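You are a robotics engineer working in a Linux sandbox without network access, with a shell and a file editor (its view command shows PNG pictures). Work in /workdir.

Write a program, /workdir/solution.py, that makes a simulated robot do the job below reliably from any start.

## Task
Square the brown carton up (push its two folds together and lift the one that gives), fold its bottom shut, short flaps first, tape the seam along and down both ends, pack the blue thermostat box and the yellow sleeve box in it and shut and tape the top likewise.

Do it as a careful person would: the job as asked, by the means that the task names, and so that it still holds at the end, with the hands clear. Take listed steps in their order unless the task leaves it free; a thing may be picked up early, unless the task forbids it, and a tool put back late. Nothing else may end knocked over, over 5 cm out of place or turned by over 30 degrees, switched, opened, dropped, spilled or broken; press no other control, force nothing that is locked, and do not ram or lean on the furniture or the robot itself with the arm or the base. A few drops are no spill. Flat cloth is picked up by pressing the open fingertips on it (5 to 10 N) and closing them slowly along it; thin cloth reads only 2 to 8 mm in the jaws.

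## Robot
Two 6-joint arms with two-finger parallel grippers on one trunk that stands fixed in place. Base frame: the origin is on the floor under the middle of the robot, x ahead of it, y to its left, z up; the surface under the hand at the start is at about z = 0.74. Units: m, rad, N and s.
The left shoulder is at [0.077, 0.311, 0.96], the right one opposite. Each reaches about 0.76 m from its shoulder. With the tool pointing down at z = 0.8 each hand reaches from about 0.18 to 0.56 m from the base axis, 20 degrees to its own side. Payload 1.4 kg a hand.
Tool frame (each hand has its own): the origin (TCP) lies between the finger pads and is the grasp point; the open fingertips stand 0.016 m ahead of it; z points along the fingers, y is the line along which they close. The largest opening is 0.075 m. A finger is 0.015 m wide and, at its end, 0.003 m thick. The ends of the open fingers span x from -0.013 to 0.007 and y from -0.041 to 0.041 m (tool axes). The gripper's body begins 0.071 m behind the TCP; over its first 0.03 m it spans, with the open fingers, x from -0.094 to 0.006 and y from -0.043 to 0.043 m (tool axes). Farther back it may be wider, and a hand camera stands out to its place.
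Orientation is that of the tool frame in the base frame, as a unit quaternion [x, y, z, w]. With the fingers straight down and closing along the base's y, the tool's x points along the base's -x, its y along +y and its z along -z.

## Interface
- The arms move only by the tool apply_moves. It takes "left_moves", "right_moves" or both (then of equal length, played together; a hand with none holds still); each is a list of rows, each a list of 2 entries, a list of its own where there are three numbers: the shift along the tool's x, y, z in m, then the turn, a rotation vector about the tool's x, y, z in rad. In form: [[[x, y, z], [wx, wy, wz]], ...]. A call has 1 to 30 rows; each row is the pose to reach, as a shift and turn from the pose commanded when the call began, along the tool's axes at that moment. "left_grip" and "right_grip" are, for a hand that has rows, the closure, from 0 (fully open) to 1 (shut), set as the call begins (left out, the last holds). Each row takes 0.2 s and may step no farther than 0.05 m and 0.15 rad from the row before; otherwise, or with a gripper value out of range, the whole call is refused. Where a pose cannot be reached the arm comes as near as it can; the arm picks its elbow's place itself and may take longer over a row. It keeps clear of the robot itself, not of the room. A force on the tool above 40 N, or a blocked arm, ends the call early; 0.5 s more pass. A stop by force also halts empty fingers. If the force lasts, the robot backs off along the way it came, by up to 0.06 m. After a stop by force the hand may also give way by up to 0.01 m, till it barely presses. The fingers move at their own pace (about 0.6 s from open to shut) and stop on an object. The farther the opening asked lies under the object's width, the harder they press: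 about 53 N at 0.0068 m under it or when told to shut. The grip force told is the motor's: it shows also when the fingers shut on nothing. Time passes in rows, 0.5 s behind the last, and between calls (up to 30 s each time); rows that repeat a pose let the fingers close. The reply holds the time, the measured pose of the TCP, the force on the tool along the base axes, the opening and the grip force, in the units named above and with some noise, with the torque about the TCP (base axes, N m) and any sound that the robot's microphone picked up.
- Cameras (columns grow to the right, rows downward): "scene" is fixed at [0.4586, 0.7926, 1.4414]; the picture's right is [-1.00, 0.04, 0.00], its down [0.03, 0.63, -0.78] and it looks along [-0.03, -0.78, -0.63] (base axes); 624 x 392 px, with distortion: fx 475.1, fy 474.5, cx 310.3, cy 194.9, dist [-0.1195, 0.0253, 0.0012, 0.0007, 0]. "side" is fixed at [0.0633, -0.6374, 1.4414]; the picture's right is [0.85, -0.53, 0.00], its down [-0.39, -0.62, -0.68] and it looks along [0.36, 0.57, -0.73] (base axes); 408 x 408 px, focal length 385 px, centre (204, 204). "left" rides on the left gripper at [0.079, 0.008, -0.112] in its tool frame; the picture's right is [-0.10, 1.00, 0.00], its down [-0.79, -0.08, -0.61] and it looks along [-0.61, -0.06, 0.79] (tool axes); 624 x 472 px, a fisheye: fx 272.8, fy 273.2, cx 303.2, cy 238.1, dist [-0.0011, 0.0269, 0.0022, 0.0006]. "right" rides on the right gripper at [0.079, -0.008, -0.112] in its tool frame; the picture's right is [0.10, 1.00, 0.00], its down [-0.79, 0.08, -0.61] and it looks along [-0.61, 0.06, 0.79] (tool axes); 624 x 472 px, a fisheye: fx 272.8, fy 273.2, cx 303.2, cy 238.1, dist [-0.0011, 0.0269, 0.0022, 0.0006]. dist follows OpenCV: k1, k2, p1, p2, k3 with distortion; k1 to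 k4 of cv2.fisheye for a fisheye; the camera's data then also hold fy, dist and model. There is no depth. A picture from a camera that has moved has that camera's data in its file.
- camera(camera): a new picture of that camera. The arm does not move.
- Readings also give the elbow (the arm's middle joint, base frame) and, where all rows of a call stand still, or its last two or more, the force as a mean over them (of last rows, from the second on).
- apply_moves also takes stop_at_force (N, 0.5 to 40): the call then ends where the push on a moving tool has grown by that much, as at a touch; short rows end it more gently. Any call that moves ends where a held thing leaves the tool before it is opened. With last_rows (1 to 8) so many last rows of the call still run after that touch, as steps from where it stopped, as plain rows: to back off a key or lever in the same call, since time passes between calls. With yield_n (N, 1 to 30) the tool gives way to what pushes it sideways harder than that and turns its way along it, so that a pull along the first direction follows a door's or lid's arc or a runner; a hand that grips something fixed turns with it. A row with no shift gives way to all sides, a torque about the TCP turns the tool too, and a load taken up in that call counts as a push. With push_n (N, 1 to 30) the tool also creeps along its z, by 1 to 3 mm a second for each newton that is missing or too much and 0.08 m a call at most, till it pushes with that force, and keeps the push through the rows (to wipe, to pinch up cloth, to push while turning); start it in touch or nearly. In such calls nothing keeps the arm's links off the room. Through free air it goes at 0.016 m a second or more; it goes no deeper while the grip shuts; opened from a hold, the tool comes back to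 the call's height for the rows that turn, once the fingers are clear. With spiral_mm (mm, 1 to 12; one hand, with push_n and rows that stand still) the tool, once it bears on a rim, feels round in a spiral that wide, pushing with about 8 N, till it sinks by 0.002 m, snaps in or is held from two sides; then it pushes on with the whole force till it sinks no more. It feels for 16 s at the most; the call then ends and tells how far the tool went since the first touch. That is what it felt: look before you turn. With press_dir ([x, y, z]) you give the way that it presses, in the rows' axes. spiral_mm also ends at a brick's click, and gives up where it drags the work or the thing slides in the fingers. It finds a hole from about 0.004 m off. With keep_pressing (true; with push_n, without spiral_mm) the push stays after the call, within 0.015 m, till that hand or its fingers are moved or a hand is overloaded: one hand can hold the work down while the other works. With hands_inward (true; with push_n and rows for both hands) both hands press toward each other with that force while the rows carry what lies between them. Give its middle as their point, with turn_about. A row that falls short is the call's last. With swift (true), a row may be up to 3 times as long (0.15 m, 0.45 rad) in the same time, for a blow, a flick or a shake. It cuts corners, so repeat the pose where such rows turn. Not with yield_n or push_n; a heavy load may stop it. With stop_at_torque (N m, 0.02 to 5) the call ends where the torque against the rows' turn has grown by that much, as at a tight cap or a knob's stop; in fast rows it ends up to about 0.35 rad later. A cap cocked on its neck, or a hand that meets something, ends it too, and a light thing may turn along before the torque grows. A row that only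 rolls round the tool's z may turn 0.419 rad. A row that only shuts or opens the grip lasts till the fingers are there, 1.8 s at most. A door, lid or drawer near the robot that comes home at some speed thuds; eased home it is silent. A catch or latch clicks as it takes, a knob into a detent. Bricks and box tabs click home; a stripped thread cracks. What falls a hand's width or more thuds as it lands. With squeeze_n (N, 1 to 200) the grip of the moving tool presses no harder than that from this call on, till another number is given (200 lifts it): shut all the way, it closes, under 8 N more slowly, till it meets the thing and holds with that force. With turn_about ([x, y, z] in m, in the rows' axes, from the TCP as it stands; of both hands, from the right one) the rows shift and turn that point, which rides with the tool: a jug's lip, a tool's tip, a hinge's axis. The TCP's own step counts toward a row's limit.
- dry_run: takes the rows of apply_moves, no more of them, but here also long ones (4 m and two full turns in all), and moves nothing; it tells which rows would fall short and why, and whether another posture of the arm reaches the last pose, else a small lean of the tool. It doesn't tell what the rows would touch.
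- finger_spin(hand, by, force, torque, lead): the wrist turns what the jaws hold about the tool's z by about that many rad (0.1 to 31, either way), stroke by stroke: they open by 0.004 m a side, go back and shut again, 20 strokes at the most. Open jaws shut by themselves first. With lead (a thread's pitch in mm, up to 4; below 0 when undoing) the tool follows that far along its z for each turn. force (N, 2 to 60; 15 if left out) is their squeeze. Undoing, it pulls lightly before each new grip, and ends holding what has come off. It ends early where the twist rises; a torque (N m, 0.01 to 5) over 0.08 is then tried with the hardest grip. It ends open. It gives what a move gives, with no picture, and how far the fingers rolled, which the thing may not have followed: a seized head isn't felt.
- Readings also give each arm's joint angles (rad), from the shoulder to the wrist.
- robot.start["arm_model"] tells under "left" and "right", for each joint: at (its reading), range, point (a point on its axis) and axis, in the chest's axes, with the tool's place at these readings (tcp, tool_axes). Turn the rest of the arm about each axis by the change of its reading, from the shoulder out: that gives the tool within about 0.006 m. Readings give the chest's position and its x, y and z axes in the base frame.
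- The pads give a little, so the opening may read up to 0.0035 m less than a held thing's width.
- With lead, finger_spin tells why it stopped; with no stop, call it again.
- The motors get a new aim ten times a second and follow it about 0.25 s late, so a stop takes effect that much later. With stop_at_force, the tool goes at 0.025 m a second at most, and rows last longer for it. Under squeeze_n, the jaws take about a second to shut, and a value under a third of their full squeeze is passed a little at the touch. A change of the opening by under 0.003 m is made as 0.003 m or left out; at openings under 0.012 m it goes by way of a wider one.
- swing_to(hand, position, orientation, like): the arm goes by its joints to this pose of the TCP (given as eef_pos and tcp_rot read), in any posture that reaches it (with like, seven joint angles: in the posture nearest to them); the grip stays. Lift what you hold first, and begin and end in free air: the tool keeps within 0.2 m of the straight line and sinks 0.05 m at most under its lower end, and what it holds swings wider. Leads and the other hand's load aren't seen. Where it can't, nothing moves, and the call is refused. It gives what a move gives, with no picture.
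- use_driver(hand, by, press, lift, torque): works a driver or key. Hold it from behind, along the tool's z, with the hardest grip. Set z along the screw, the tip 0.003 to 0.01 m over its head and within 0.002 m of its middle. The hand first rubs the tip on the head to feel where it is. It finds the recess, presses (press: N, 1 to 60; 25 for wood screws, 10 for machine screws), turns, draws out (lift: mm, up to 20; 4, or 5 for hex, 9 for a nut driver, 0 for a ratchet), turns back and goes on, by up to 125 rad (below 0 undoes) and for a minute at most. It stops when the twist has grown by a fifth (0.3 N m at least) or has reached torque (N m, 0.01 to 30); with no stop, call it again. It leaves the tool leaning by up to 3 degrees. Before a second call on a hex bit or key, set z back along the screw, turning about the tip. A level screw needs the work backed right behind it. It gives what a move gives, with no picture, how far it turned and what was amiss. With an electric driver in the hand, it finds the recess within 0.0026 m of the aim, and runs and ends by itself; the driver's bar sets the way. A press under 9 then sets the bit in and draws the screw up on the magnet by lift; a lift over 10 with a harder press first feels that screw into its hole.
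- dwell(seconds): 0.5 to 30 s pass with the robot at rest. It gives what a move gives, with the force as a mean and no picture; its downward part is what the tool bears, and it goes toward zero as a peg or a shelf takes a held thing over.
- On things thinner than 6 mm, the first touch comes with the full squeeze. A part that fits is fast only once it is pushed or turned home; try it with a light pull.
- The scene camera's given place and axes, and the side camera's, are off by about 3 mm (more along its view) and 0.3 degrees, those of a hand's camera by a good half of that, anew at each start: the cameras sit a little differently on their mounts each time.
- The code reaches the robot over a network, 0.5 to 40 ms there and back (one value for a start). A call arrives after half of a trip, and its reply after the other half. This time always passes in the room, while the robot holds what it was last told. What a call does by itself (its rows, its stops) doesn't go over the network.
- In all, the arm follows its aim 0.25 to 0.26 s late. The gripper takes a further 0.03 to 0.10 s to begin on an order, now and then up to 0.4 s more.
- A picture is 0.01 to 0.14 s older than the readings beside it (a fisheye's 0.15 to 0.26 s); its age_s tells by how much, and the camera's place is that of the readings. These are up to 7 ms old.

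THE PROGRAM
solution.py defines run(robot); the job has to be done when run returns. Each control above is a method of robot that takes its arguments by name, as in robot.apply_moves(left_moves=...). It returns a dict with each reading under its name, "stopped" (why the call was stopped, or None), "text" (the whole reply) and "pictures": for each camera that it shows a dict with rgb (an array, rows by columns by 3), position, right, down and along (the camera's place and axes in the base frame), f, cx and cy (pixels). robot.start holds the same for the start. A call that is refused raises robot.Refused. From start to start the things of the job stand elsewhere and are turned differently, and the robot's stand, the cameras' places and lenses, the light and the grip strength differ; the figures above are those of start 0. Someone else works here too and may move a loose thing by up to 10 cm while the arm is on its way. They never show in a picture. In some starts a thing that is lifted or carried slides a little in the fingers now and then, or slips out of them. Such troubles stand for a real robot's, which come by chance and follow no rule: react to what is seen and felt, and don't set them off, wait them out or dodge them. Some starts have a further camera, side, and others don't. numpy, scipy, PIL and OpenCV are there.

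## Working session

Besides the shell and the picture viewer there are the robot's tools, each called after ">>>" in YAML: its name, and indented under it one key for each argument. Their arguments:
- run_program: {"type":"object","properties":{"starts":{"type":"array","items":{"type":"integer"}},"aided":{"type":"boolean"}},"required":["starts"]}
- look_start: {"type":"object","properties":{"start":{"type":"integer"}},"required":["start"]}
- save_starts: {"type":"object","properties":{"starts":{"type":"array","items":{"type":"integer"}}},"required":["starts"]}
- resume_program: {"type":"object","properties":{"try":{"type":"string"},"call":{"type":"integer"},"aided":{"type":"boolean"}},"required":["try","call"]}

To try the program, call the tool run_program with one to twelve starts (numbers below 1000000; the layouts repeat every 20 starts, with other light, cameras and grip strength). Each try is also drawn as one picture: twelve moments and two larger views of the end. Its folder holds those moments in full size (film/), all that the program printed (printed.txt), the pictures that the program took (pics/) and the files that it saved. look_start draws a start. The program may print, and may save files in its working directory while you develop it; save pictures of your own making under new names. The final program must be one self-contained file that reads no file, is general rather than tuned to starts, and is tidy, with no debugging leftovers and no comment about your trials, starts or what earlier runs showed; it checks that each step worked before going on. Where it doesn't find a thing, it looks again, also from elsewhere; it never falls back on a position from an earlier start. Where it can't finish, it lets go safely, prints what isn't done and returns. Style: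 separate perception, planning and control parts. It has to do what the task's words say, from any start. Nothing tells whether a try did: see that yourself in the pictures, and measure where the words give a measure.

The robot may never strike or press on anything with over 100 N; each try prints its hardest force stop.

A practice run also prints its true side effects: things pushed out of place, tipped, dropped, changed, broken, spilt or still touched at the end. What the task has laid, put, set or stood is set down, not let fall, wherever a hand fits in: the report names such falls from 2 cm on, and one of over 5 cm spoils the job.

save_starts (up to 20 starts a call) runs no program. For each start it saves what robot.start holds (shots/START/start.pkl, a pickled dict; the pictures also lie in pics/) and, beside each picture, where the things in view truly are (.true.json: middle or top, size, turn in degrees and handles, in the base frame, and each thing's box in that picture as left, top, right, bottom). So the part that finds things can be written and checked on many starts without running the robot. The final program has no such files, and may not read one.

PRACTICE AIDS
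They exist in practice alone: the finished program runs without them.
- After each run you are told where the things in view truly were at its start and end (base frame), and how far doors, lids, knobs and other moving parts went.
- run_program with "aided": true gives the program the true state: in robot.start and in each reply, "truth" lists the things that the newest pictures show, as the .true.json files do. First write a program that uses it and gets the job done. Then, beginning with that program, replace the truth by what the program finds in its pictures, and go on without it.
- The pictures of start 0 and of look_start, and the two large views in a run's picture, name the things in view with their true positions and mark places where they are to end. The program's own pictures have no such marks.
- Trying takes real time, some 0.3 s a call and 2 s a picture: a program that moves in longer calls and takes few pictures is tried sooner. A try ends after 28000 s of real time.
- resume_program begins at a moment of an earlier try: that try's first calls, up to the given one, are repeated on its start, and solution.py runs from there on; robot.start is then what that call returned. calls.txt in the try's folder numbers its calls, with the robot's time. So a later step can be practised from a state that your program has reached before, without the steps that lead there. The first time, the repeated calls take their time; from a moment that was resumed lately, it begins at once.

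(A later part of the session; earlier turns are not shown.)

```bash
cd /workdir; ls dev runs | head -120
```

```text
dev:
cam.py
col.py
crop.sh
ctl.py
exp1.py
exp10.py
exp11.py
exp12.py
exp13.py
exp14.py
exp15.py
exp16.py
exp17.py
exp18.py
exp19.py
exp2.py
exp20.py
exp21.py
exp22.py
exp23.py
exp24.py
exp3.py
exp4.py
exp5.py
exp5b.py
exp6.py
exp7.py
exp8.py
exp9.py
gun.py
kin.py
lg.sh
mk.sh
mock.py
mont.py
opt_tape.py
rec.py
show.sh
t.py

runs:
002_start6
003_start10
004_start19
005_start19
006_start19
007_start19
008_start19
009_start19
010_start19
011_start19
012_start19
013_start19
014_start19
015_start19
016_start19
017_start19
018_start19
019_start19
020_start19
021_start19
022_start19
023_start19
024_start19
025_start19
026_start19
027_start19
028_start19
029_start19
030_start19
031_start19
032_start19
033_start19
034_start19
035_start19
036_start19
037_start19
038_start19
039_start19
040_start19
```

```bash
cd /workdir/dev; cat exp24.py; cat mk.sh; cat ctl.py
```

```text
def run(robot):
    b=Bot(robot); b.cam('scene'); T=b.truth; c=T['brown carton']
    J=lambda h,P,**k: b.go(h,*jway(h,b.cmd[h],P),**k)
    R=rz(-89*D)@DOWN; P=(np.array([0.406,0.105,0.765]),R)
    J('left',up(P,0.1)); b.go('left',P,step=0.02); b.grip('left',1,7,squeeze_n=12); b.go('left',up(P,0.06),step=0.02)
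    P=(np.array([0.33,0.24,0.765]),rz(0)@DOWN); b.go('left',up(P,0.06),P,step=0.02); b.grip('left',0,squeeze_n=200); b.go('left',up(P,0.1))
    C=np.array(c['centre']); C[2]=0.74; Q=rz((c['yaw']+90)*D)
    W=lambda x,y,z: C+Q@[x,y,z]
    RL=Q@frame(dirv(-80,35),[-1,0,0]); RR=Q@frame([0,0.45,-1],[0,1,0])
    b.both(jway('left',b.cmd['left'],tip(W(0,0.125,0.15),RL)),jway('right',b.cmd['right'],tip(W(0,-0.28,0.15),RR)),1,1)
    b.both([tip(W(0,0.125,0.03),RL)],[tip(W(0,-0.28,0.03),RR)])
    b.go('left',tip(W(0,0.125,-0.02),RL),stop_at_force=8); b.cam('left')
    b.go('right',tip(W(0,-0.28,-0.02),RR),stop_at_force=8)
    zl=(b.cmd['left'][0]+RL@[0,0,0.016])[2]-0.74; zr=(b.cmd['right'][0]+RR@[0,0,0.016])[2]-0.74; log(zl,zr)
    b.both([tip(W(0,0.105,zl+0.001),RL)],[tip(W(0,-0.26,zr+0.001),RR)],step=0.005); b.cam('right'); b.tell()
    arc=lambda a: tip(W(0,-0.110-0.148*np.cos(a*D),zr+0.144*np.sin(a*D)),RR)
    a0=0
    for a in (20,50,90,110,125):
        b.go('right',*[arc(x) for x in np.arange(a0+5,a+1,5)],step=0.02); a0=a; b.cam('scene'); b.tell(a)
    b.cam('left');b.cam('right')
    b.go('right',*[arc(x) for x in np.arange(120,69,-5)],step=0.02); b.cam('scene'); b.tell('rel')
    b.go('right',*[arc(x) for x in np.arange(65,39,-5)],step=0.02); b.cam('scene'); b.tell('rel40')
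    b.go('right',*[arc(x) for x in np.arange(35,14,-5)],step=0.02); b.cam('scene'); b.tell('rel15')
    robot.dwell(seconds=10); b.cam('scene'); b.tell('rel15')
    # live from 35
    c=b.truth['back wall']; C=np.array(c['centre']); C[2]=0.74; Q=rz((b.truth['brown carton']['yaw']+90)*D)
    def st(tag,c='scene'):
        b.cam(c); b.tell(tag)
    def grasp(E,phi,bend,Y=np.eye(3),skew=3,side=-1):
        Q=Y@ry(phi*D); a=Q[:,0]; w=Q[:,2]
        H=np.array(E)-a*0.176+w*0.148
        Qf=Y@ry((phi+bend)*D); d=Qf[:,0]; n=Qf[:,2]
        z=d*np.cos(skew*D)+Y[:,1]*np.sin(skew*D)
        return H-d*0.06,frame(z,side*np.cross(n,z))
    E=W(0.1255,-0.01,0); G=grasp(E,0,32,Q); pre=(G[0]+[-0.035,0,-0.018],G[1])
    b.go('left',tip(W(0,0.26,0.03),RL),tip(W(0,0.32,0.25),RL))
    b.go('right',(b.cmd['right'][0]+[0,-0.03,0.16],DOWN))
    b.go('right',*jway('right',b.cmd['right'],up(G,0.1)),up(pre,0.06),pre,grip=0); b.cam('right')
    b.go('right',up(G,-0.018),G,step=0.01); b.grip('right',1,5); st('shut')
    ye=-0.16
    b.go('right',*[grasp([xe,y,.74],phi,bend) for xe,y,phi,bend in ((.48,-0.2,20,15),(.36,ye,45,0),(.29,ye,60,0),(.29,ye,75,-3),(.29,ye,90,-5))],step=0.012,turn=0.04); st('B','side')
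    Rl=frame([0.4,-0.5,-1],[-1,-1,0])
    yl=ye+0.01+0.105; zr=0.9165
    def fl(a,r=0.062): return tip([0.335,yl-r*np.sin(a*D)+0.004*np.cos(a*D),zr+r*np.cos(a*D)+0.004*np.sin(a*D)],Rl)
    P=tip([0.36,yl+0.10,0.978],Rl); b.go('left',P); b.cam('left')
    b.go('left',fl(0),step=0.008); st(0,'side'); b.cam('left')
    # live from 49
    b.go('left',tip([0.335,yl-0.008,0.978],Rl),tip([0.335,yl+0.04,0.978],Rl),step=0.008); st('left off','side')
    b.grip('right',0); b.go('right',(b.cmd['right'][0]+[-0.01,0,0.035],b.cmd['right'][1])); st('free','side')
    T=b.truth; cl=np.array(T['left wall']['centre']); cr=np.array(T['right wall']['centre']); cl[2]=cr[2]=0.9165; log(cl,cr)
    Rl=frame([0.3,-0.2,-1],[-1,0,0]); Rr=frame([0.3,0.2,-1],[-1,0,0])
    def fl(h,a,r=0.06,lag=0.008):
        s=SG[h]; n=np.array([0,s,0]); c=(cl if s<0 else cr)
        return tip(c+n*(r*np.sin(a*D)+(lag-0.006)*np.cos(a*D))+[0,0,r*np.cos(a*D)+0.002*np.sin(a*D)],Rl if s<0 else Rr)
    b.go('right',(fl('right',-40)[0]+[0,-0.03,0.07],Rr))
    b.both([fl('left',-30)],[fl('right',-30)],1,1)
    def arc(a0,a1,r=0.06):
        A=np.linspace(a0,a1,int(abs(a1-a0)/6)+1)[1:]; b.play({h:[fl(h,a,r) for a in A] for h in SG}); st(a1,'side')
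    arc(-30,30); arc(30,60); arc(60,90,0.05); b.cam('left'); b.cam('right'); arc(90,20,0.05);  arc(20,110,0.045); arc(110,130,0.04); b.cam('right'); arc(130,20,0.045); b.cam('right')
    # live from 74
    T=b.truth; cl=np.array(T['left wall']['centre']); cr=np.array(T['right wall']['centre']); cl[2]=cr[2]=0.9165; log(cl,cr)
    Y=rz(5*D); RR={'left':Y@frame([0.4,-0.1,-1],[-1,0,0]),'right':Y@frame([0.15,0,-1],[-1,0,0])}
    def at(h,inw,z): return tip((cl if h=='left' else cr)+Y@[0,SG[h]*inw,z],RR[h])
    b.both([at('left',0,0.05)],[at('right',0,0.05)],0,0)
    b.both([at('left',0.003,0.0),at('left',0.0,-0.025)],[at('right',0.003,0.0),at('right',0.0,-0.025)],step=0.008); st('in','side')
    b.play({h:[b.cmd[h]]*8 for h in SG},{h:1 for h in SG},squeeze_n=15); st('pinch','side')
    # live from 79
    Cn=np.array([0.38,-0.04,0.9165]); Co=(cl+cr)/2; Yn=rz(-5*D)
    mv=lambda P,dz: (Cn+Yn@(P[0]-Co)+[0,0,dz],Yn@P[1])
    P={h:b.cmd[h] for h in SG}
    b.both(*[[up(P[h],0.012),mv(P[h],0.012),mv(P[h],0)] for h in SG],step=0.015); st('moved','side')
    b.play({h:[b.cmd[h]]*4 for h in SG},{h:0 for h in SG},squeeze_n=200)
    b.both(*[[up(b.cmd[h],0.06),(b.cmd[h][0]+[-0.02,-0.08*SG[h],0.08],ry(-8*D)@b.cmd[h][1])] for h in SG],step=0.015); st('out','side')
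    zr=0.9165
    def carton(zr):
        T=b.truth; cl=np.array(T['left wall']['centre']); cr=np.array(T['right wall']['centre']); C=(cl+cr)/2; C[2]=zr
        if MOCK and REC.k>RESUME[1]: return np.array([.3845,-.055,zr]),rz(2*D),lambda x,y,z: np.array([.3845,-.055,zr])+rz(2*D)@[x,y,z]
        if cl[1]<cr[1]: cl,cr=cr,cl
        yaw=np.arctan2(-(cl-cr)[0],(cl-cr)[1]); log('carton',C,yaw/D); Y=rz(yaw)
        return C,Y,lambda x,y,z: C+Y@[x,y,z]
    def long_flaps(zr):
        C,Y,W=carton(zr)
        def fg(h,th,back=0,r=0.054,inset=0.012,lead=0):
            which,end,pitch=(-1,1,8) if h=='left' else (1,-1,22)
            out=Y@[which,0,0]; ax=Y@[0,end,0]; d=np.array([0,0,1.])*np.cos(th*D)-out*np.sin(th*D)
            z=-ax*np.cos(pitch*D)-d*np.sin(pitch*D); x=ax*np.sin(pitch*D)-d*np.cos(pitch*D)
            L=rv(np.cross([0,0,1.],-out)*lead*D); return C+out*0.076+ax*(0.105-inset)+d*r-L@z*back,L@frame(z,x)
        b.both(*[jway(h,b.cmd[h],fg(h,0,0.045,lead=18 if h=='right' else 0)) for h in SG]); b.cam('left'); b.cam('right')
        b.both(*[[fg(h,0,lead=15 if h=='right' else 0)] for h in SG],step=0.01)
        b.play({h:[b.cmd[h]]*5 for h in SG},{h:1 for h in SG}); st('grip','side')
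        def roll(a0,a1,b0,b1,n=8):
            b.play({'left':[fg('left',a) for a in np.linspace(a0,a1,n+1)[1:]],'right':[fg('right',a) for a in np.linspace(b0,b1,n+1)[1:]]}); st((a1,b1),'side')
        roll(0,25,12,25,4); roll(25,55,25,55,5); roll(55,80,55,50,4); b.cam('left'); b.cam('right'); robot.dwell(seconds=30); 
        b.go('left',fg('left',65),fg('left',55),grip=0.6,step=0.01); b.go('left',fg('left',50,0.06),step=0.01); st('left off','side')
        b.go('right',*[fg('right',a) for a in (56,62,68,74)]); st('far','side'); b.cam('right')
        b.go('right',*[fg('right',a) for a in (66,58,50,42)]); b.go('right',fg('right',42,0.06),grip=0.6,step=0.01); st('off','side'); robot.dwell(seconds=20); st('off','side'); b.cam('left')
    long_flaps(zr)
    # live from 111
    C,Y,W=carton(zr)
    def fgl(C,Y,th,back=0,r=0.054,inset=0.012,pitch=8):
        out=Y@[-1,0,0]; ax=Y@[0,1,0]; d=np.array([0,0,1.])*np.cos(th*D)-out*np.sin(th*D)
        z=-ax*np.cos(pitch*D)-d*np.sin(pitch*D); x=ax*np.sin(pitch*D)-d*np.cos(pitch*D)
        return C+out*0.076+ax*(0.105-inset)+d*r-z*back,frame(z,x)
    J('right',(np.array([0.38,-0.40,0.97]),ry(-20*D)@DOWN),grip=0)
    b.go('left',fgl(C,Y,43,0.05),fgl(C,Y,43),step=0.01); b.grip('left',1,5)
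    Cn=np.array([0.415,-0.11,zr]); Yn=rz(35*D)
    b.go('left',up(fgl(C,Y,43),0.004),up(fgl(Cn,Yn,43),0.004),fgl(Cn,Yn,43),step=0.012,turn=0.06); st('moved','side')
    b.go('left',fgl(Cn,Yn,43,0.06),grip=0.6,step=0.01); st('off','side')
    C,Y,W=carton(zr)
    if fake(): C,Y=Cn,Yn; W=lambda x,y,z: C+Y@[x,y,z]
    Gc=np.array([0.515,-0.572,0.769]); Gq=rz(17*D); R=Gq@ry(-25*D)@DOWN; p=Gc+Gq@[-0.062,-0.017,-0.002]
    J('right',(p+[0,0,0.1],R)); b.go('right',(p,R),step=0.02); b.grip('right',1,6)
    pk=np.array([0.31,-0.62,p[2]]); Rk=rz(30*D)@ry(-25*D)@DOWN
    b.go('right',(p+[0,0,0.05],R),(pk+[0,0,0.05],Rk),(pk,Rk),step=0.015); b.grip('right',0); b.go('right',(pk+[0,0,0.1],Rk)); b.cam('right'); t=b.truth['red tape gun']; log(t)
    Gc=np.array(t['centre']); Gq=rz(t['yaw']*D)
    if fake(): Gq=rz(30*D); Gc=pk-Gq@[-0.062,-0.017,-0.002]
    p=Gc+Gq@[-0.062,-0.017,-0.002]; R=Gq@rz(np.pi)@DOWN; park=(p,R)
    J('right',(p+[0,0,0.1],R)); b.cam('right'); b.go('right',(p,R),step=0.02); b.grip('right',1,6); b.go('right',(p+[0,0,0.2],R),step=0.02); b.cam('right')
    gr=grip_in_gun(-0.062,0,True); az=90+np.arctan2(Y[1,0],Y[0,0])/D
    corr=[np.zeros(3),np.zeros(3)]
    def G(y,z,lean,F=(0,0,0)):
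        Q=rv(corr[1])@gun_R(az,lean); P=gun_hand(W(0,y,z)+corr[0],Q,gr)
        return loaded('right',P,(np.array([0,0,5.]),P[0]+Q@[0.08,0.017,0]),(Y@np.array(F,float),W(0,y,z)+corr[0]))
    def gun_true(lean):
        t=b.truth['red tape gun']; c=np.array(t['centre']); d=c-np.array(t['handles'][0]); Q=gun_R(az,lean)
        for _ in range(3): Q=rv(np.cross(unit(Q@[.0933,.017,0]),unit(d)))@Q
        ro=c+Q@[.1415,-.05,0]; log('  roller',Y.T@(ro-C),'tilt',logR(Q@gun_R(az,lean).T)/D); return ro,Q
    J('right',G(-0.16,0.05,10))
    RH=frame(dirv(-115,47),[0,0,1])
    def bar(s): return np.array([-.013,0,.016])+s*np.array([-.681,0,-.732])
    def hold(z,F,x=0,y=0.06,s=0.05):
        P=(W(x,y,z)-RH@bar(s),RH); return loaded('left',P,(np.array([0,0,-F]),W(x,y,z)))
    b.go('left',up(b.cmd['left'],0.08)); b.go('left',*jway('left',b.cmd['left'],hold(0.09,0)),hold(0.075,0),grip=1); b.cam('left')
    for _ in range(2):
        b.cam('scene'); ro,Q=gun_true(10)
        if not fake(): corr[0]+=W(0,-0.16,0.05)-ro; corr[1]+=logR(gun_R(az,10)@Q.T)
        b.go('right',G(-0.16,0.05,10))
    b.cam('scene'); gun_true(10); log(corr)
    for z,F in ((0.05,2),(0.035,6),(0.02,10),(0.004,14)):
        b.go('left',hold(z,F),step=0.008); st(z,'side'); pm,Rm=pose(b.last,'left'); log('  tip',Y.T@(pm+Rm@bar(.05)-C),logR(Rm@RH.T)/D)
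    b.cam('left'); b.cam('scene')
    # live from 153
    for el in (52,57):
        RH=frame(dirv(-115,el),[0,0,1])
        b.go('left',hold(0.004,14),step=0.008,turn=0.04); st(el,'side'); pm,Rm=pose(b.last,'left'); log('  tip',Y.T@(pm+Rm@bar(.05)-C),logR(Rm@RH.T)/D); b.cam('scene')
    # live from 159
    Ch,Yh=C,Y
    def hold(z,F,x=0,y=0.06,s=0.05):
        at=Ch+Yh@[x,y,z]; return loaded('left',(at-RH@bar(s),RH),(np.array([0,0,-F]),at))
    if not fake(): C,Y,W=carton(zr)
    b.go('right',G(-0.16,-0.045,10),G(-0.13,-0.045,10),step=0.02); b.cam('scene'); gun_true(10); b.cam('left')
    def tp(tag,lean):
        b.cam('scene',tag); gun_true(lean); b.tell(tag)
    b.go('right',G(-0.1195,-0.045,10),G(-0.1195,-0.045,10,(0,5,0)),step=0.005,hold=3); tp('wall',10)
    b.go('right',G(-0.1195,-0.005,10,(0,5,0)),step=0.005); tp('up',10)
    b.go('right',G(-0.1195,0.010,10,(0,3,0)),G(-0.113,0.024,10,(0,2,0)),G(-0.095,0.024,10),G(-0.09,0.015,10,(0,1,-4)),step=0.005); tp('down',10)
    b.go('right',G(-0.04,0.015,0,(0,1,-4)),G(-0.0,0.015,-10,(0,1,-4)),step=0.008); tp('top',-10); b.cam('left')
    b.go('left',hold(0.004,0),hold(0.025,0),hold(0.025,0,0.05,0.065,0),hold(0.004,0,0.05,0.065,0),hold(0.004,10,0.05,0.065,0),step=0.015); tp('keep',-10); b.cam('left')
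    b.go('right',G(0.05,0.015,15,(0,0,-4)),G(0.095,0.015,42,(0,0,-4)),step=0.008,turn=0.05); tp('end',42); b.cam('left')
    b.go('right',G(0.105,0.015,42,(0,0,-3)),G(0.116,0.014,42),G(0.124,0.006,42),G(0.122,-0.005,42),step=0.004); tp('round',42); b.cam('side')
    b.go('right',G(0.1195,-0.008,42,(0,-4,0)),step=0.004); tp('wall',42)
    b.go('right',G(0.1195,-0.05,42,(0,-4,0)),step=0.005); tp('down',42); b.cam('side')
    b.go('right',G(0.1195,-.05,36,(0,-4,0)),step=0.004,turn=0.04); tp('cut',36)
    # live from 188
    b.go('right',G(0.14,-.04,33),step=0.01)
    b.go('left',hold(0.004,0,0.05,0.065,0),hold(0.05,0,0.07,0.08,0),step=0.015); b.go('right',G(0.14,.04,20),G(0.05,.05,10),G(-0.16,.05,10),step=0.02)
    p,R=park; J('right',(p+[0,0,0.2],R)); b.go('right',(p+[0,0,0.03],R),step=0.02); b.go('right',(p+[0,0,0.01],R),step=0.005); b.grip('right',0); b.go('right',(p+[0,0,0.15],R)); b.cam('right'); log(b.truth['red tape gun'])
    b.go('left',hold(0.05,0,0.07,0.2,0)); J('left',view_pose('left',W(0,0.27,0.03),W(0,0.105,-0.03))); b.cam('left'); b.cam('scene')
    C,Y,W=carton(zr)
    if fake(): C,Y=np.array([.405,-.124,zr]),rz(39*D)
    def sq(h,c,yaw,psi,F,out=0,g=40,upc=1,dz=0,yy=0):
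        s=SG[h]; Q=rz(yaw*D)@ry(-psi*D); R=rz(yy*D)@Q@frame([0,s*np.cos(g*D),-np.sin(g*D)],[0,0,upc]); n=rz(yaw*D)@[0,s,0]
        at=np.array(c)-n*(0.105+0.004+out); return loaded(h,tip(at,R),(n*F,at))
    def drag(h,c,yaw,F,out=0):
        return sq(h,c,yaw,0,F,out,35,-1) if h=='left' else sq(h,c,yaw,35,F,out,55,1)
    c0=C+[0,0,-0.05]; y0=np.arctan2(Y[1,0],Y[0,0])/D; c1=np.array([.385,-0.0,c0[2]])
    b.both(*[jway(h,b.cmd[h],drag(h,c0,y0,0,0.04)) for h in SG],1,1); b.cam('left'); b.cam('right')
    b.both(*[[drag(h,c0,y0,0,0.005),drag(h,c0,y0,4)] for h in SG],step=0.006); st('squeeze','scene')
    b.play({h:[drag(h,c0+(c1-c0)*f,y0*(1-f),4) for f in np.linspace(0,1,16)] for h in SG}); st('dragged','scene')
    b.both(*[[drag(h,c1,0,0,0.04)] for h in SG],step=0.008); st('off','scene')
    # live from 211
    def sqz(h,c,yaw,psi,F,out=0):
        R=rz(yaw*D)@ry(-psi*D)@frame([0,SG[h]*.7,-.7],[-1,0,0]); n=rz(yaw*D)@[0,SG[h],0]; a=np.array(c)-n*(0.108+out); return loaded(h,tip(a,R),(n*F,a))
    g0=np.array([.417,.002,.857])+rz(5*D)@[-.045,0,0]; g1=np.array([.42,-.06,.92]); g2=np.array([.42,-.06,.863])
    b.both(*[[up(b.cmd[h],0.06)] for h in SG],1,1); b.both(*[jway(h,b.cmd[h],up(sqz(h,g0,5,35,0,0.035),0.06))+[sqz(h,g0,5,35,0,0.035)] for h in SG])
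    b.both(*[[sqz(h,g0,5,35,0,0.005),sqz(h,g0,5,35,8)] for h in SG],step=0.006); st('squeeze','scene')
    b.both(*[[sqz(h,(g0+g1)/2,2,25,8)] for h in SG],step=0.008); st('half','scene')
    b.both(*[[sqz(h,g1,0,10,8)] for h in SG],step=0.008); st('up','scene')
    b.both(*[[sqz(h,g2,0,0,8)] for h in SG],step=0.008); st('down','scene')
    b.both(*[[sqz(h,g2,0,0,0,0.04),up(sqz(h,g2,0,10,0,0.07),0.1)] for h in SG],step=0.015); st('off','scene'); b.cam('side'); log({k:v['centre'] for k,v in b.truth.items() if 'wall' in k})
    b.both(jway('left',b.cmd['left'],(np.array([.36,.13,1.0]),frame([.3,-.1,-1],[-1,0,0]))),jway('right',b.cmd['right'],view_pose('right',[.36,-.12,1.03],[.33,.13,1.03],0.92))); b.cam('right')
#!/bin/bash
# mk.sh exp.py [try call]
cd /workdir/dev
( cat kin.py col.py ctl.py gun.py $1; if [ -n "$2" ]; then echo "RESUME=('$2',$3)"; else echo "RESUME=None"; fi; cat rec.py ) > ../solution.py
import json,pickle,sys,os,cv2
LOGF=open('log.txt','w'); MOCK=False
def log(*a):
    print(*a,file=LOGF,flush=True)
def path_rows(p0,R0,way,step=0.04,turn=0.12):
    out=[]; pa,Ra=p0,R0
    for pb,Rb in way:
        pb=np.asarray(pb,float); w=logR(Ra.T@Rb)
        n=int(max(1,np.ceil(np.linalg.norm(pb-pa)/step),np.ceil(np.linalg.norm(w)/turn)))
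        for k in range(1,n+1): out.append((pa+(pb-pa)*k/n,Ra@rv(w*k/n)))
        pa,Ra=pb,Rb
    return out
class Bot:
    def __init__(s,robot):
        s.r=robot; s.last=robot.start; s.n=0
        if 'left_eef_pos' not in s.last: s.last=robot.dwell(seconds=0.5)
        s.cmd={h:pose(s.last,h) for h in SG}; s.truth={}; s.w={h:0.075 for h in SG}
    def play(s,poses,grips={},**k):
        n=max(len(v) for v in poses.values())
        for h in poses:
            poses[h]=list(poses[h])+[poses[h][-1]]*(n-len(poses[h]))
            m=min(margin(h,*x) for x in poses[h])
            if m<0.0:
                bad=[x for x in poses[h] if margin(h,*x)<0][0]; log('LOW MARGIN',h,m,bad[0],ik(h,*bad))
                if not MOCK: raise SystemExit('margin')
        if MOCK:
            g=[gap(*[spheres(h,*(poses[h][i] if h in poses else s.cmd[h]),s.w[h]) for h in SG]) for i in range(n)]
            if min(g)<0.01: log('ARM GAP',REC.k+1,round(min(g),3),int(np.argmin(g)),n)
        for h,g in grips.items():
            if g is not None: s.w[h]=0.075*(1-g)
        for i in range(0,n,30):
            a={}
            for h,ps in poses.items():
                p0,R0=s.cmd[h]
                a[h+'_moves']=[[(R0.T@(p-p0)).tolist(),logR(R0.T@R).tolist()] for p,R in ps[i:i+30]]
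                if h in grips and grips[h] is not None: a[h+'_grip']=grips[h]
            r=s.r.apply_moves(**a,**k); s.last=r
            for h,ps in poses.items():
                s.cmd[h]=ps[i:i+30][-1]; pm,Rm=pose(r,h)
                log(' %s [%d] t=%.1f'%(h[0],REC.k,r['clock']),'p',pm,'err',np.round((pm-s.cmd[h][0])*1000,1),np.round(logR(Rm@s.cmd[h][1].T)/D,1),'F',r[h+'_wrist_force'],'w',r[h+'_gripper_width'])
                if 'out of reach' in r['text'] and not r['stopped']: r['stopped']='reach'
                if r['stopped'] or 'push_n' in k or 'yield_n' in k: s.cmd[h]=(pm,Rm)
            extra=[l for l in r['text'].split('\n') if not l.startswith(('clock','left_','right_','chest','left joints','right joints'))]
            if extra: log('   TEXT',str(extra)[:150])
            if r['stopped']: break
        return r
    def go(s,h,*way,grip=None,step=0.04,turn=0.12,hold=0,**k):
        ps=path_rows(*s.cmd[h],way,step,turn); return s.play({h:ps+[ps[-1]]*hold},{h:grip},**k)
    def both(s,left,right,lg=None,rg=None,step=0.04,turn=0.12,**k):
        return s.play({'left':path_rows(*s.cmd['left'],left,step,turn),'right':path_rows(*s.cmd['right'],right,step,turn)},{'left':lg,'right':rg},**k)
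    def grip(s,h,g,n=4,**k): return s.play({h:[s.cmd[h]]*n},{h:g},**k)
    def swing(s,h,p,R):
        q=ik(h,p,R)
        r=s.r.swing_to(hand=h,position=list(map(float,p)),orientation=Rot.from_matrix(R).as_quat().tolist(),like=[q[0],q[1],0.,*q[2:]]); s.last=r
        s.cmd[h]=(np.array(p,float),R); pm,Rm=pose(r,h)
        log(' swing',h,'err',np.round((pm-p)*1000,1),np.round(logR(Rm@R.T)/D,1),r['stopped'])
        if r['stopped']: s.cmd[h]=(pm,Rm)
        return r
    def cam(s,c,tag=''):
        r=s.r.camera(camera=c); p=r['pictures'][c]; s.n+=1
        for t in r.get('truth',[]): s.truth[t['name'].replace('brown carton ','')]=t
        nm='p%02d_%s_%s'%(s.n,c,tag)
        cv2.imwrite(nm+'.png',p['rgb'][:,:,::-1])
        pickle.dump(dict(pic=p,truth=r.get('truth'),last={k:v for k,v in s.last.items() if k not in('pictures','truth')}),open(nm+'.pkl','wb'))
        return p
    def tell(s,tag=''):
        for t in s.last.get('truth',[]): s.truth[t['name'].replace('brown carton ','')]=t
        T=s.truth; c=T.get('brown carton',{})
        log('# [%d]'%REC.k,tag,'carton',c.get('centre'),c.get('yaw'),c.get('tilt'),'|',' '.join('%s=%.0f'%(''.join(w[0] for w in k.split()),v['now']) for k,v in sorted(T.items()) if 'now' in v))

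def cam_dir(u,v):
    th=np.hypot(u,v); d=np.array([u,v,0])*np.sinc(th/np.pi)+[0,0,np.cos(th)]
    return np.c_[[0,1,0],[-.79,0,-.61],[-.61,0,.79]]@d
def view_pose(h,c,target,zmin=0.76):
    """tool pose with the camera at c that has the target in the upper part of the picture"""
    c=np.array(c,float); al=unit(np.array(target)-c); best=(-9,)
    for u in (-.5,-.25,0,.25,.5):
      for v in (-.55,-.4,-.25):
        for a in np.arange(0,360,10)*D:
            R=frame(al,np.cross(al,[.1,.2,1]))@rz(a)@frame(cam_dir(u,v),[1,0,0]).T
            p=c-R@[0.079,0,-0.112]
            if min(p[2]+0.016*R[2,2]-0.045*abs(R[2,1]),(p+R@[-.094,0,-.071])[2]-0.06*abs(R[2,1]))<zmin: continue
            m=min(margin(h,p,R),0.2)-0.05*abs(u)
            if m>best[0]: best=(m,p,R)
    log('view',best[0]); return best[1:]
def jway(h,A,B,n=None):
    qa,qb=ik(h,*A),ik(h,*B); n=n or int(max(2,np.abs(qb-qa).max()/0.1))
    return [fk(h,qa+(qb-qa)*k/n) for k in range(1,n+1)]
def dirv(az,el): return np.array([np.cos(az*D)*np.cos(el*D),np.sin(az*D)*np.cos(el*D),-np.sin(el*D)])
def tip(P,R): return (np.asarray(P,float)-R@[0.0,0,0.016],R)
def best(h,cands):
    c=max(cands,key=lambda c:min(margin(h,*x) for x in c)); log('best',min(margin(h,*x) for x in c)); return c
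def up(P,dz): return (P[0]+[0,0,dz],P[1])
def track(b,goal,off,gain=0.8,lim=0.05,**k):
    """one closed-loop step: goal {hand:(p,R)}, off {hand:[dp,dw]} is updated"""
    ps={}
    for h,(p,R) in goal.items():
        o=off.setdefault(h,[np.zeros(3),np.zeros(3)])
        ps[h]=path_rows(*b.cmd[h],[(p+o[0],rv(o[1])@R)],0.01,0.06)
    r=b.play(ps,**k)
    for h,(p,R) in goal.items():
        pm,Rm=pose(r,h); o=off[h]; o[0]+=gain*(p-pm); o[1]+=0.5*gain*logR(R@Rm.T)
        o[0]*=min(1,lim/(np.linalg.norm(o[0])+1e-9))
    return r
def fake(): return MOCK and (not RESUME or REC.k>RESUME[1])
```

>>> resume_program:
  try: "038_start19"
  call: 211
  aided: true

```text
start 19: the program ran to its end; ended at 383 s after 16 calls; force stops 0; side effects: none; picture: runs/041_start19/film.png
truly, at the start (base frame, m): brown carton middle [0.4, -0.152, 0.742], turned -87.0 degrees; blue thermostat box middle [0.406, 0.105, 0.76], turned -89.0 degrees; brown carton inside top [0.356, -0.154, 0.818], turned -87.0 degrees; yellow sleeve box middle [0.52, 0.207, 0.76], turned -124.0 degrees; brown carton left bottom flap middle [0.314, -0.127, 0.748], turned to 0.0 degrees (shut 90.0, open 0.0); brown carton front bottom flap middle [0.312, -0.157, 0.742], turned to 0.0 degrees (shut 90.0, open 0.0); brown carton left wall middle [0.399, -0.122, 0.748], turned to 2.0 degrees (shut 90.0, open 0.0); brown carton back bottom flap middle [0.32, -0.306, 0.751], turned to 0.0 degrees (shut 90.0, open 0.0); brown carton left top flap middle [0.484, -0.118, 0.748], turned to 0.0 degrees (shut 90.0, open 0.0); brown carton back wall middle [0.408, -0.302, 0.751], turned to 178.0 degrees (shut 90.0, open 0.0); brown carton front top flap middle [0.489, -0.147, 0.742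], turned to 0.0 degrees (shut 90.0, open 0.0); brown carton right bottom flap middle [0.325, -0.336, 0.744], turned to -0.0 degrees (shut 90.0, open 0.0); brown carton right wall middle [0.41, -0.332, 0.744], turned to 2.0 degrees (shut 90.0, open 0.0); brown carton back top flap middle [0.497, -0.297, 0.751], turned to 0.0 degrees (shut 90.0, open 0.0)
truly, at the end (base frame, m): brown carton middle [0.431, -0.06, 0.895], turned -88.0 degrees; blue thermostat box middle [0.28, 0.238, 0.76], turned 1.0 degrees; yellow sleeve box middle [0.52, 0.207, 0.76], turned -124.0 degrees; brown carton front top flap middle [0.343, -0.063, 0.896], turned to -1.2 degrees (shut 90.0, open 0.0); brown carton left top flap middle [0.342, 0.041, 0.818], turned to -1.0 degrees (shut 90.0, open 0.0); brown carton left wall middle [0.427, 0.044, 0.818], turned to 87.4 degrees (shut 90.0, open 0.0); brown carton left bottom flap middle [0.468, 0.008, 0.82], turned to 101.2 degrees (shut 90.0, open 0.0); brown carton right top flap middle [0.351, -0.173, 0.819], turned to 0.6 degrees (shut 90.0, open 0.0); brown carton back top flap middle [0.343, -0.07, 0.742], turned to 1.0 degrees (shut 90.0, open 0.0); brown carton right wall middle [0.436, -0.17, 0.818], turned to 87.4 degrees (shut 90.0, open 0.0); brown carton back bottom flap middle [0.482, -0.065, 0.78], turned to 90.6 degrees (shut 90.0, open 0.0); brown carton back wall middle [0.432, -0.067, 0.742], turned to 92.6 degrees (shut 90.0, open 0.0)
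truly, parts that move: brown carton left bottom flap turns from 90 (shut) to 0 (open) degrees: 0 at the start, 0 to 101.7 on the way, 101.2 at the end; brown carton front bottom flap turns from 90 (shut) to 0 (open) degrees: 0 at the start, 0 to 90.6 on the way, 90.6 at the end; brown carton left wall turns from 90 (shut) to 0 (open) degrees: 2 at the start, 2 to 87.4 on the way, 87.4 at the end; brown carton back bottom flap turns from 90 (shut) to 0 (open) degrees: 0 at the start, 0 to 90.6 on the way, 90.6 at the end; brown carton left top flap turns from 90 (shut) to 0 (open) degrees: 0 at the start, -1 to 0 on the way, -1 at the end; brown carton back wall turns from 90 (shut) to 0 (open) degrees: 178 at the start, 92.6 to 178 on the way, 92.6 at the end; brown carton front top flap turns from 90 (shut) to 0 (open) degrees: 0 at the start, -1.3 to 0.9 on the way, -1.2 at the end; brown carton right bottom flap turns from 90 (shut) to 0 (open) degrees: -0 at the start, -0 to 102.1 on the way, 101.2 at the end
```

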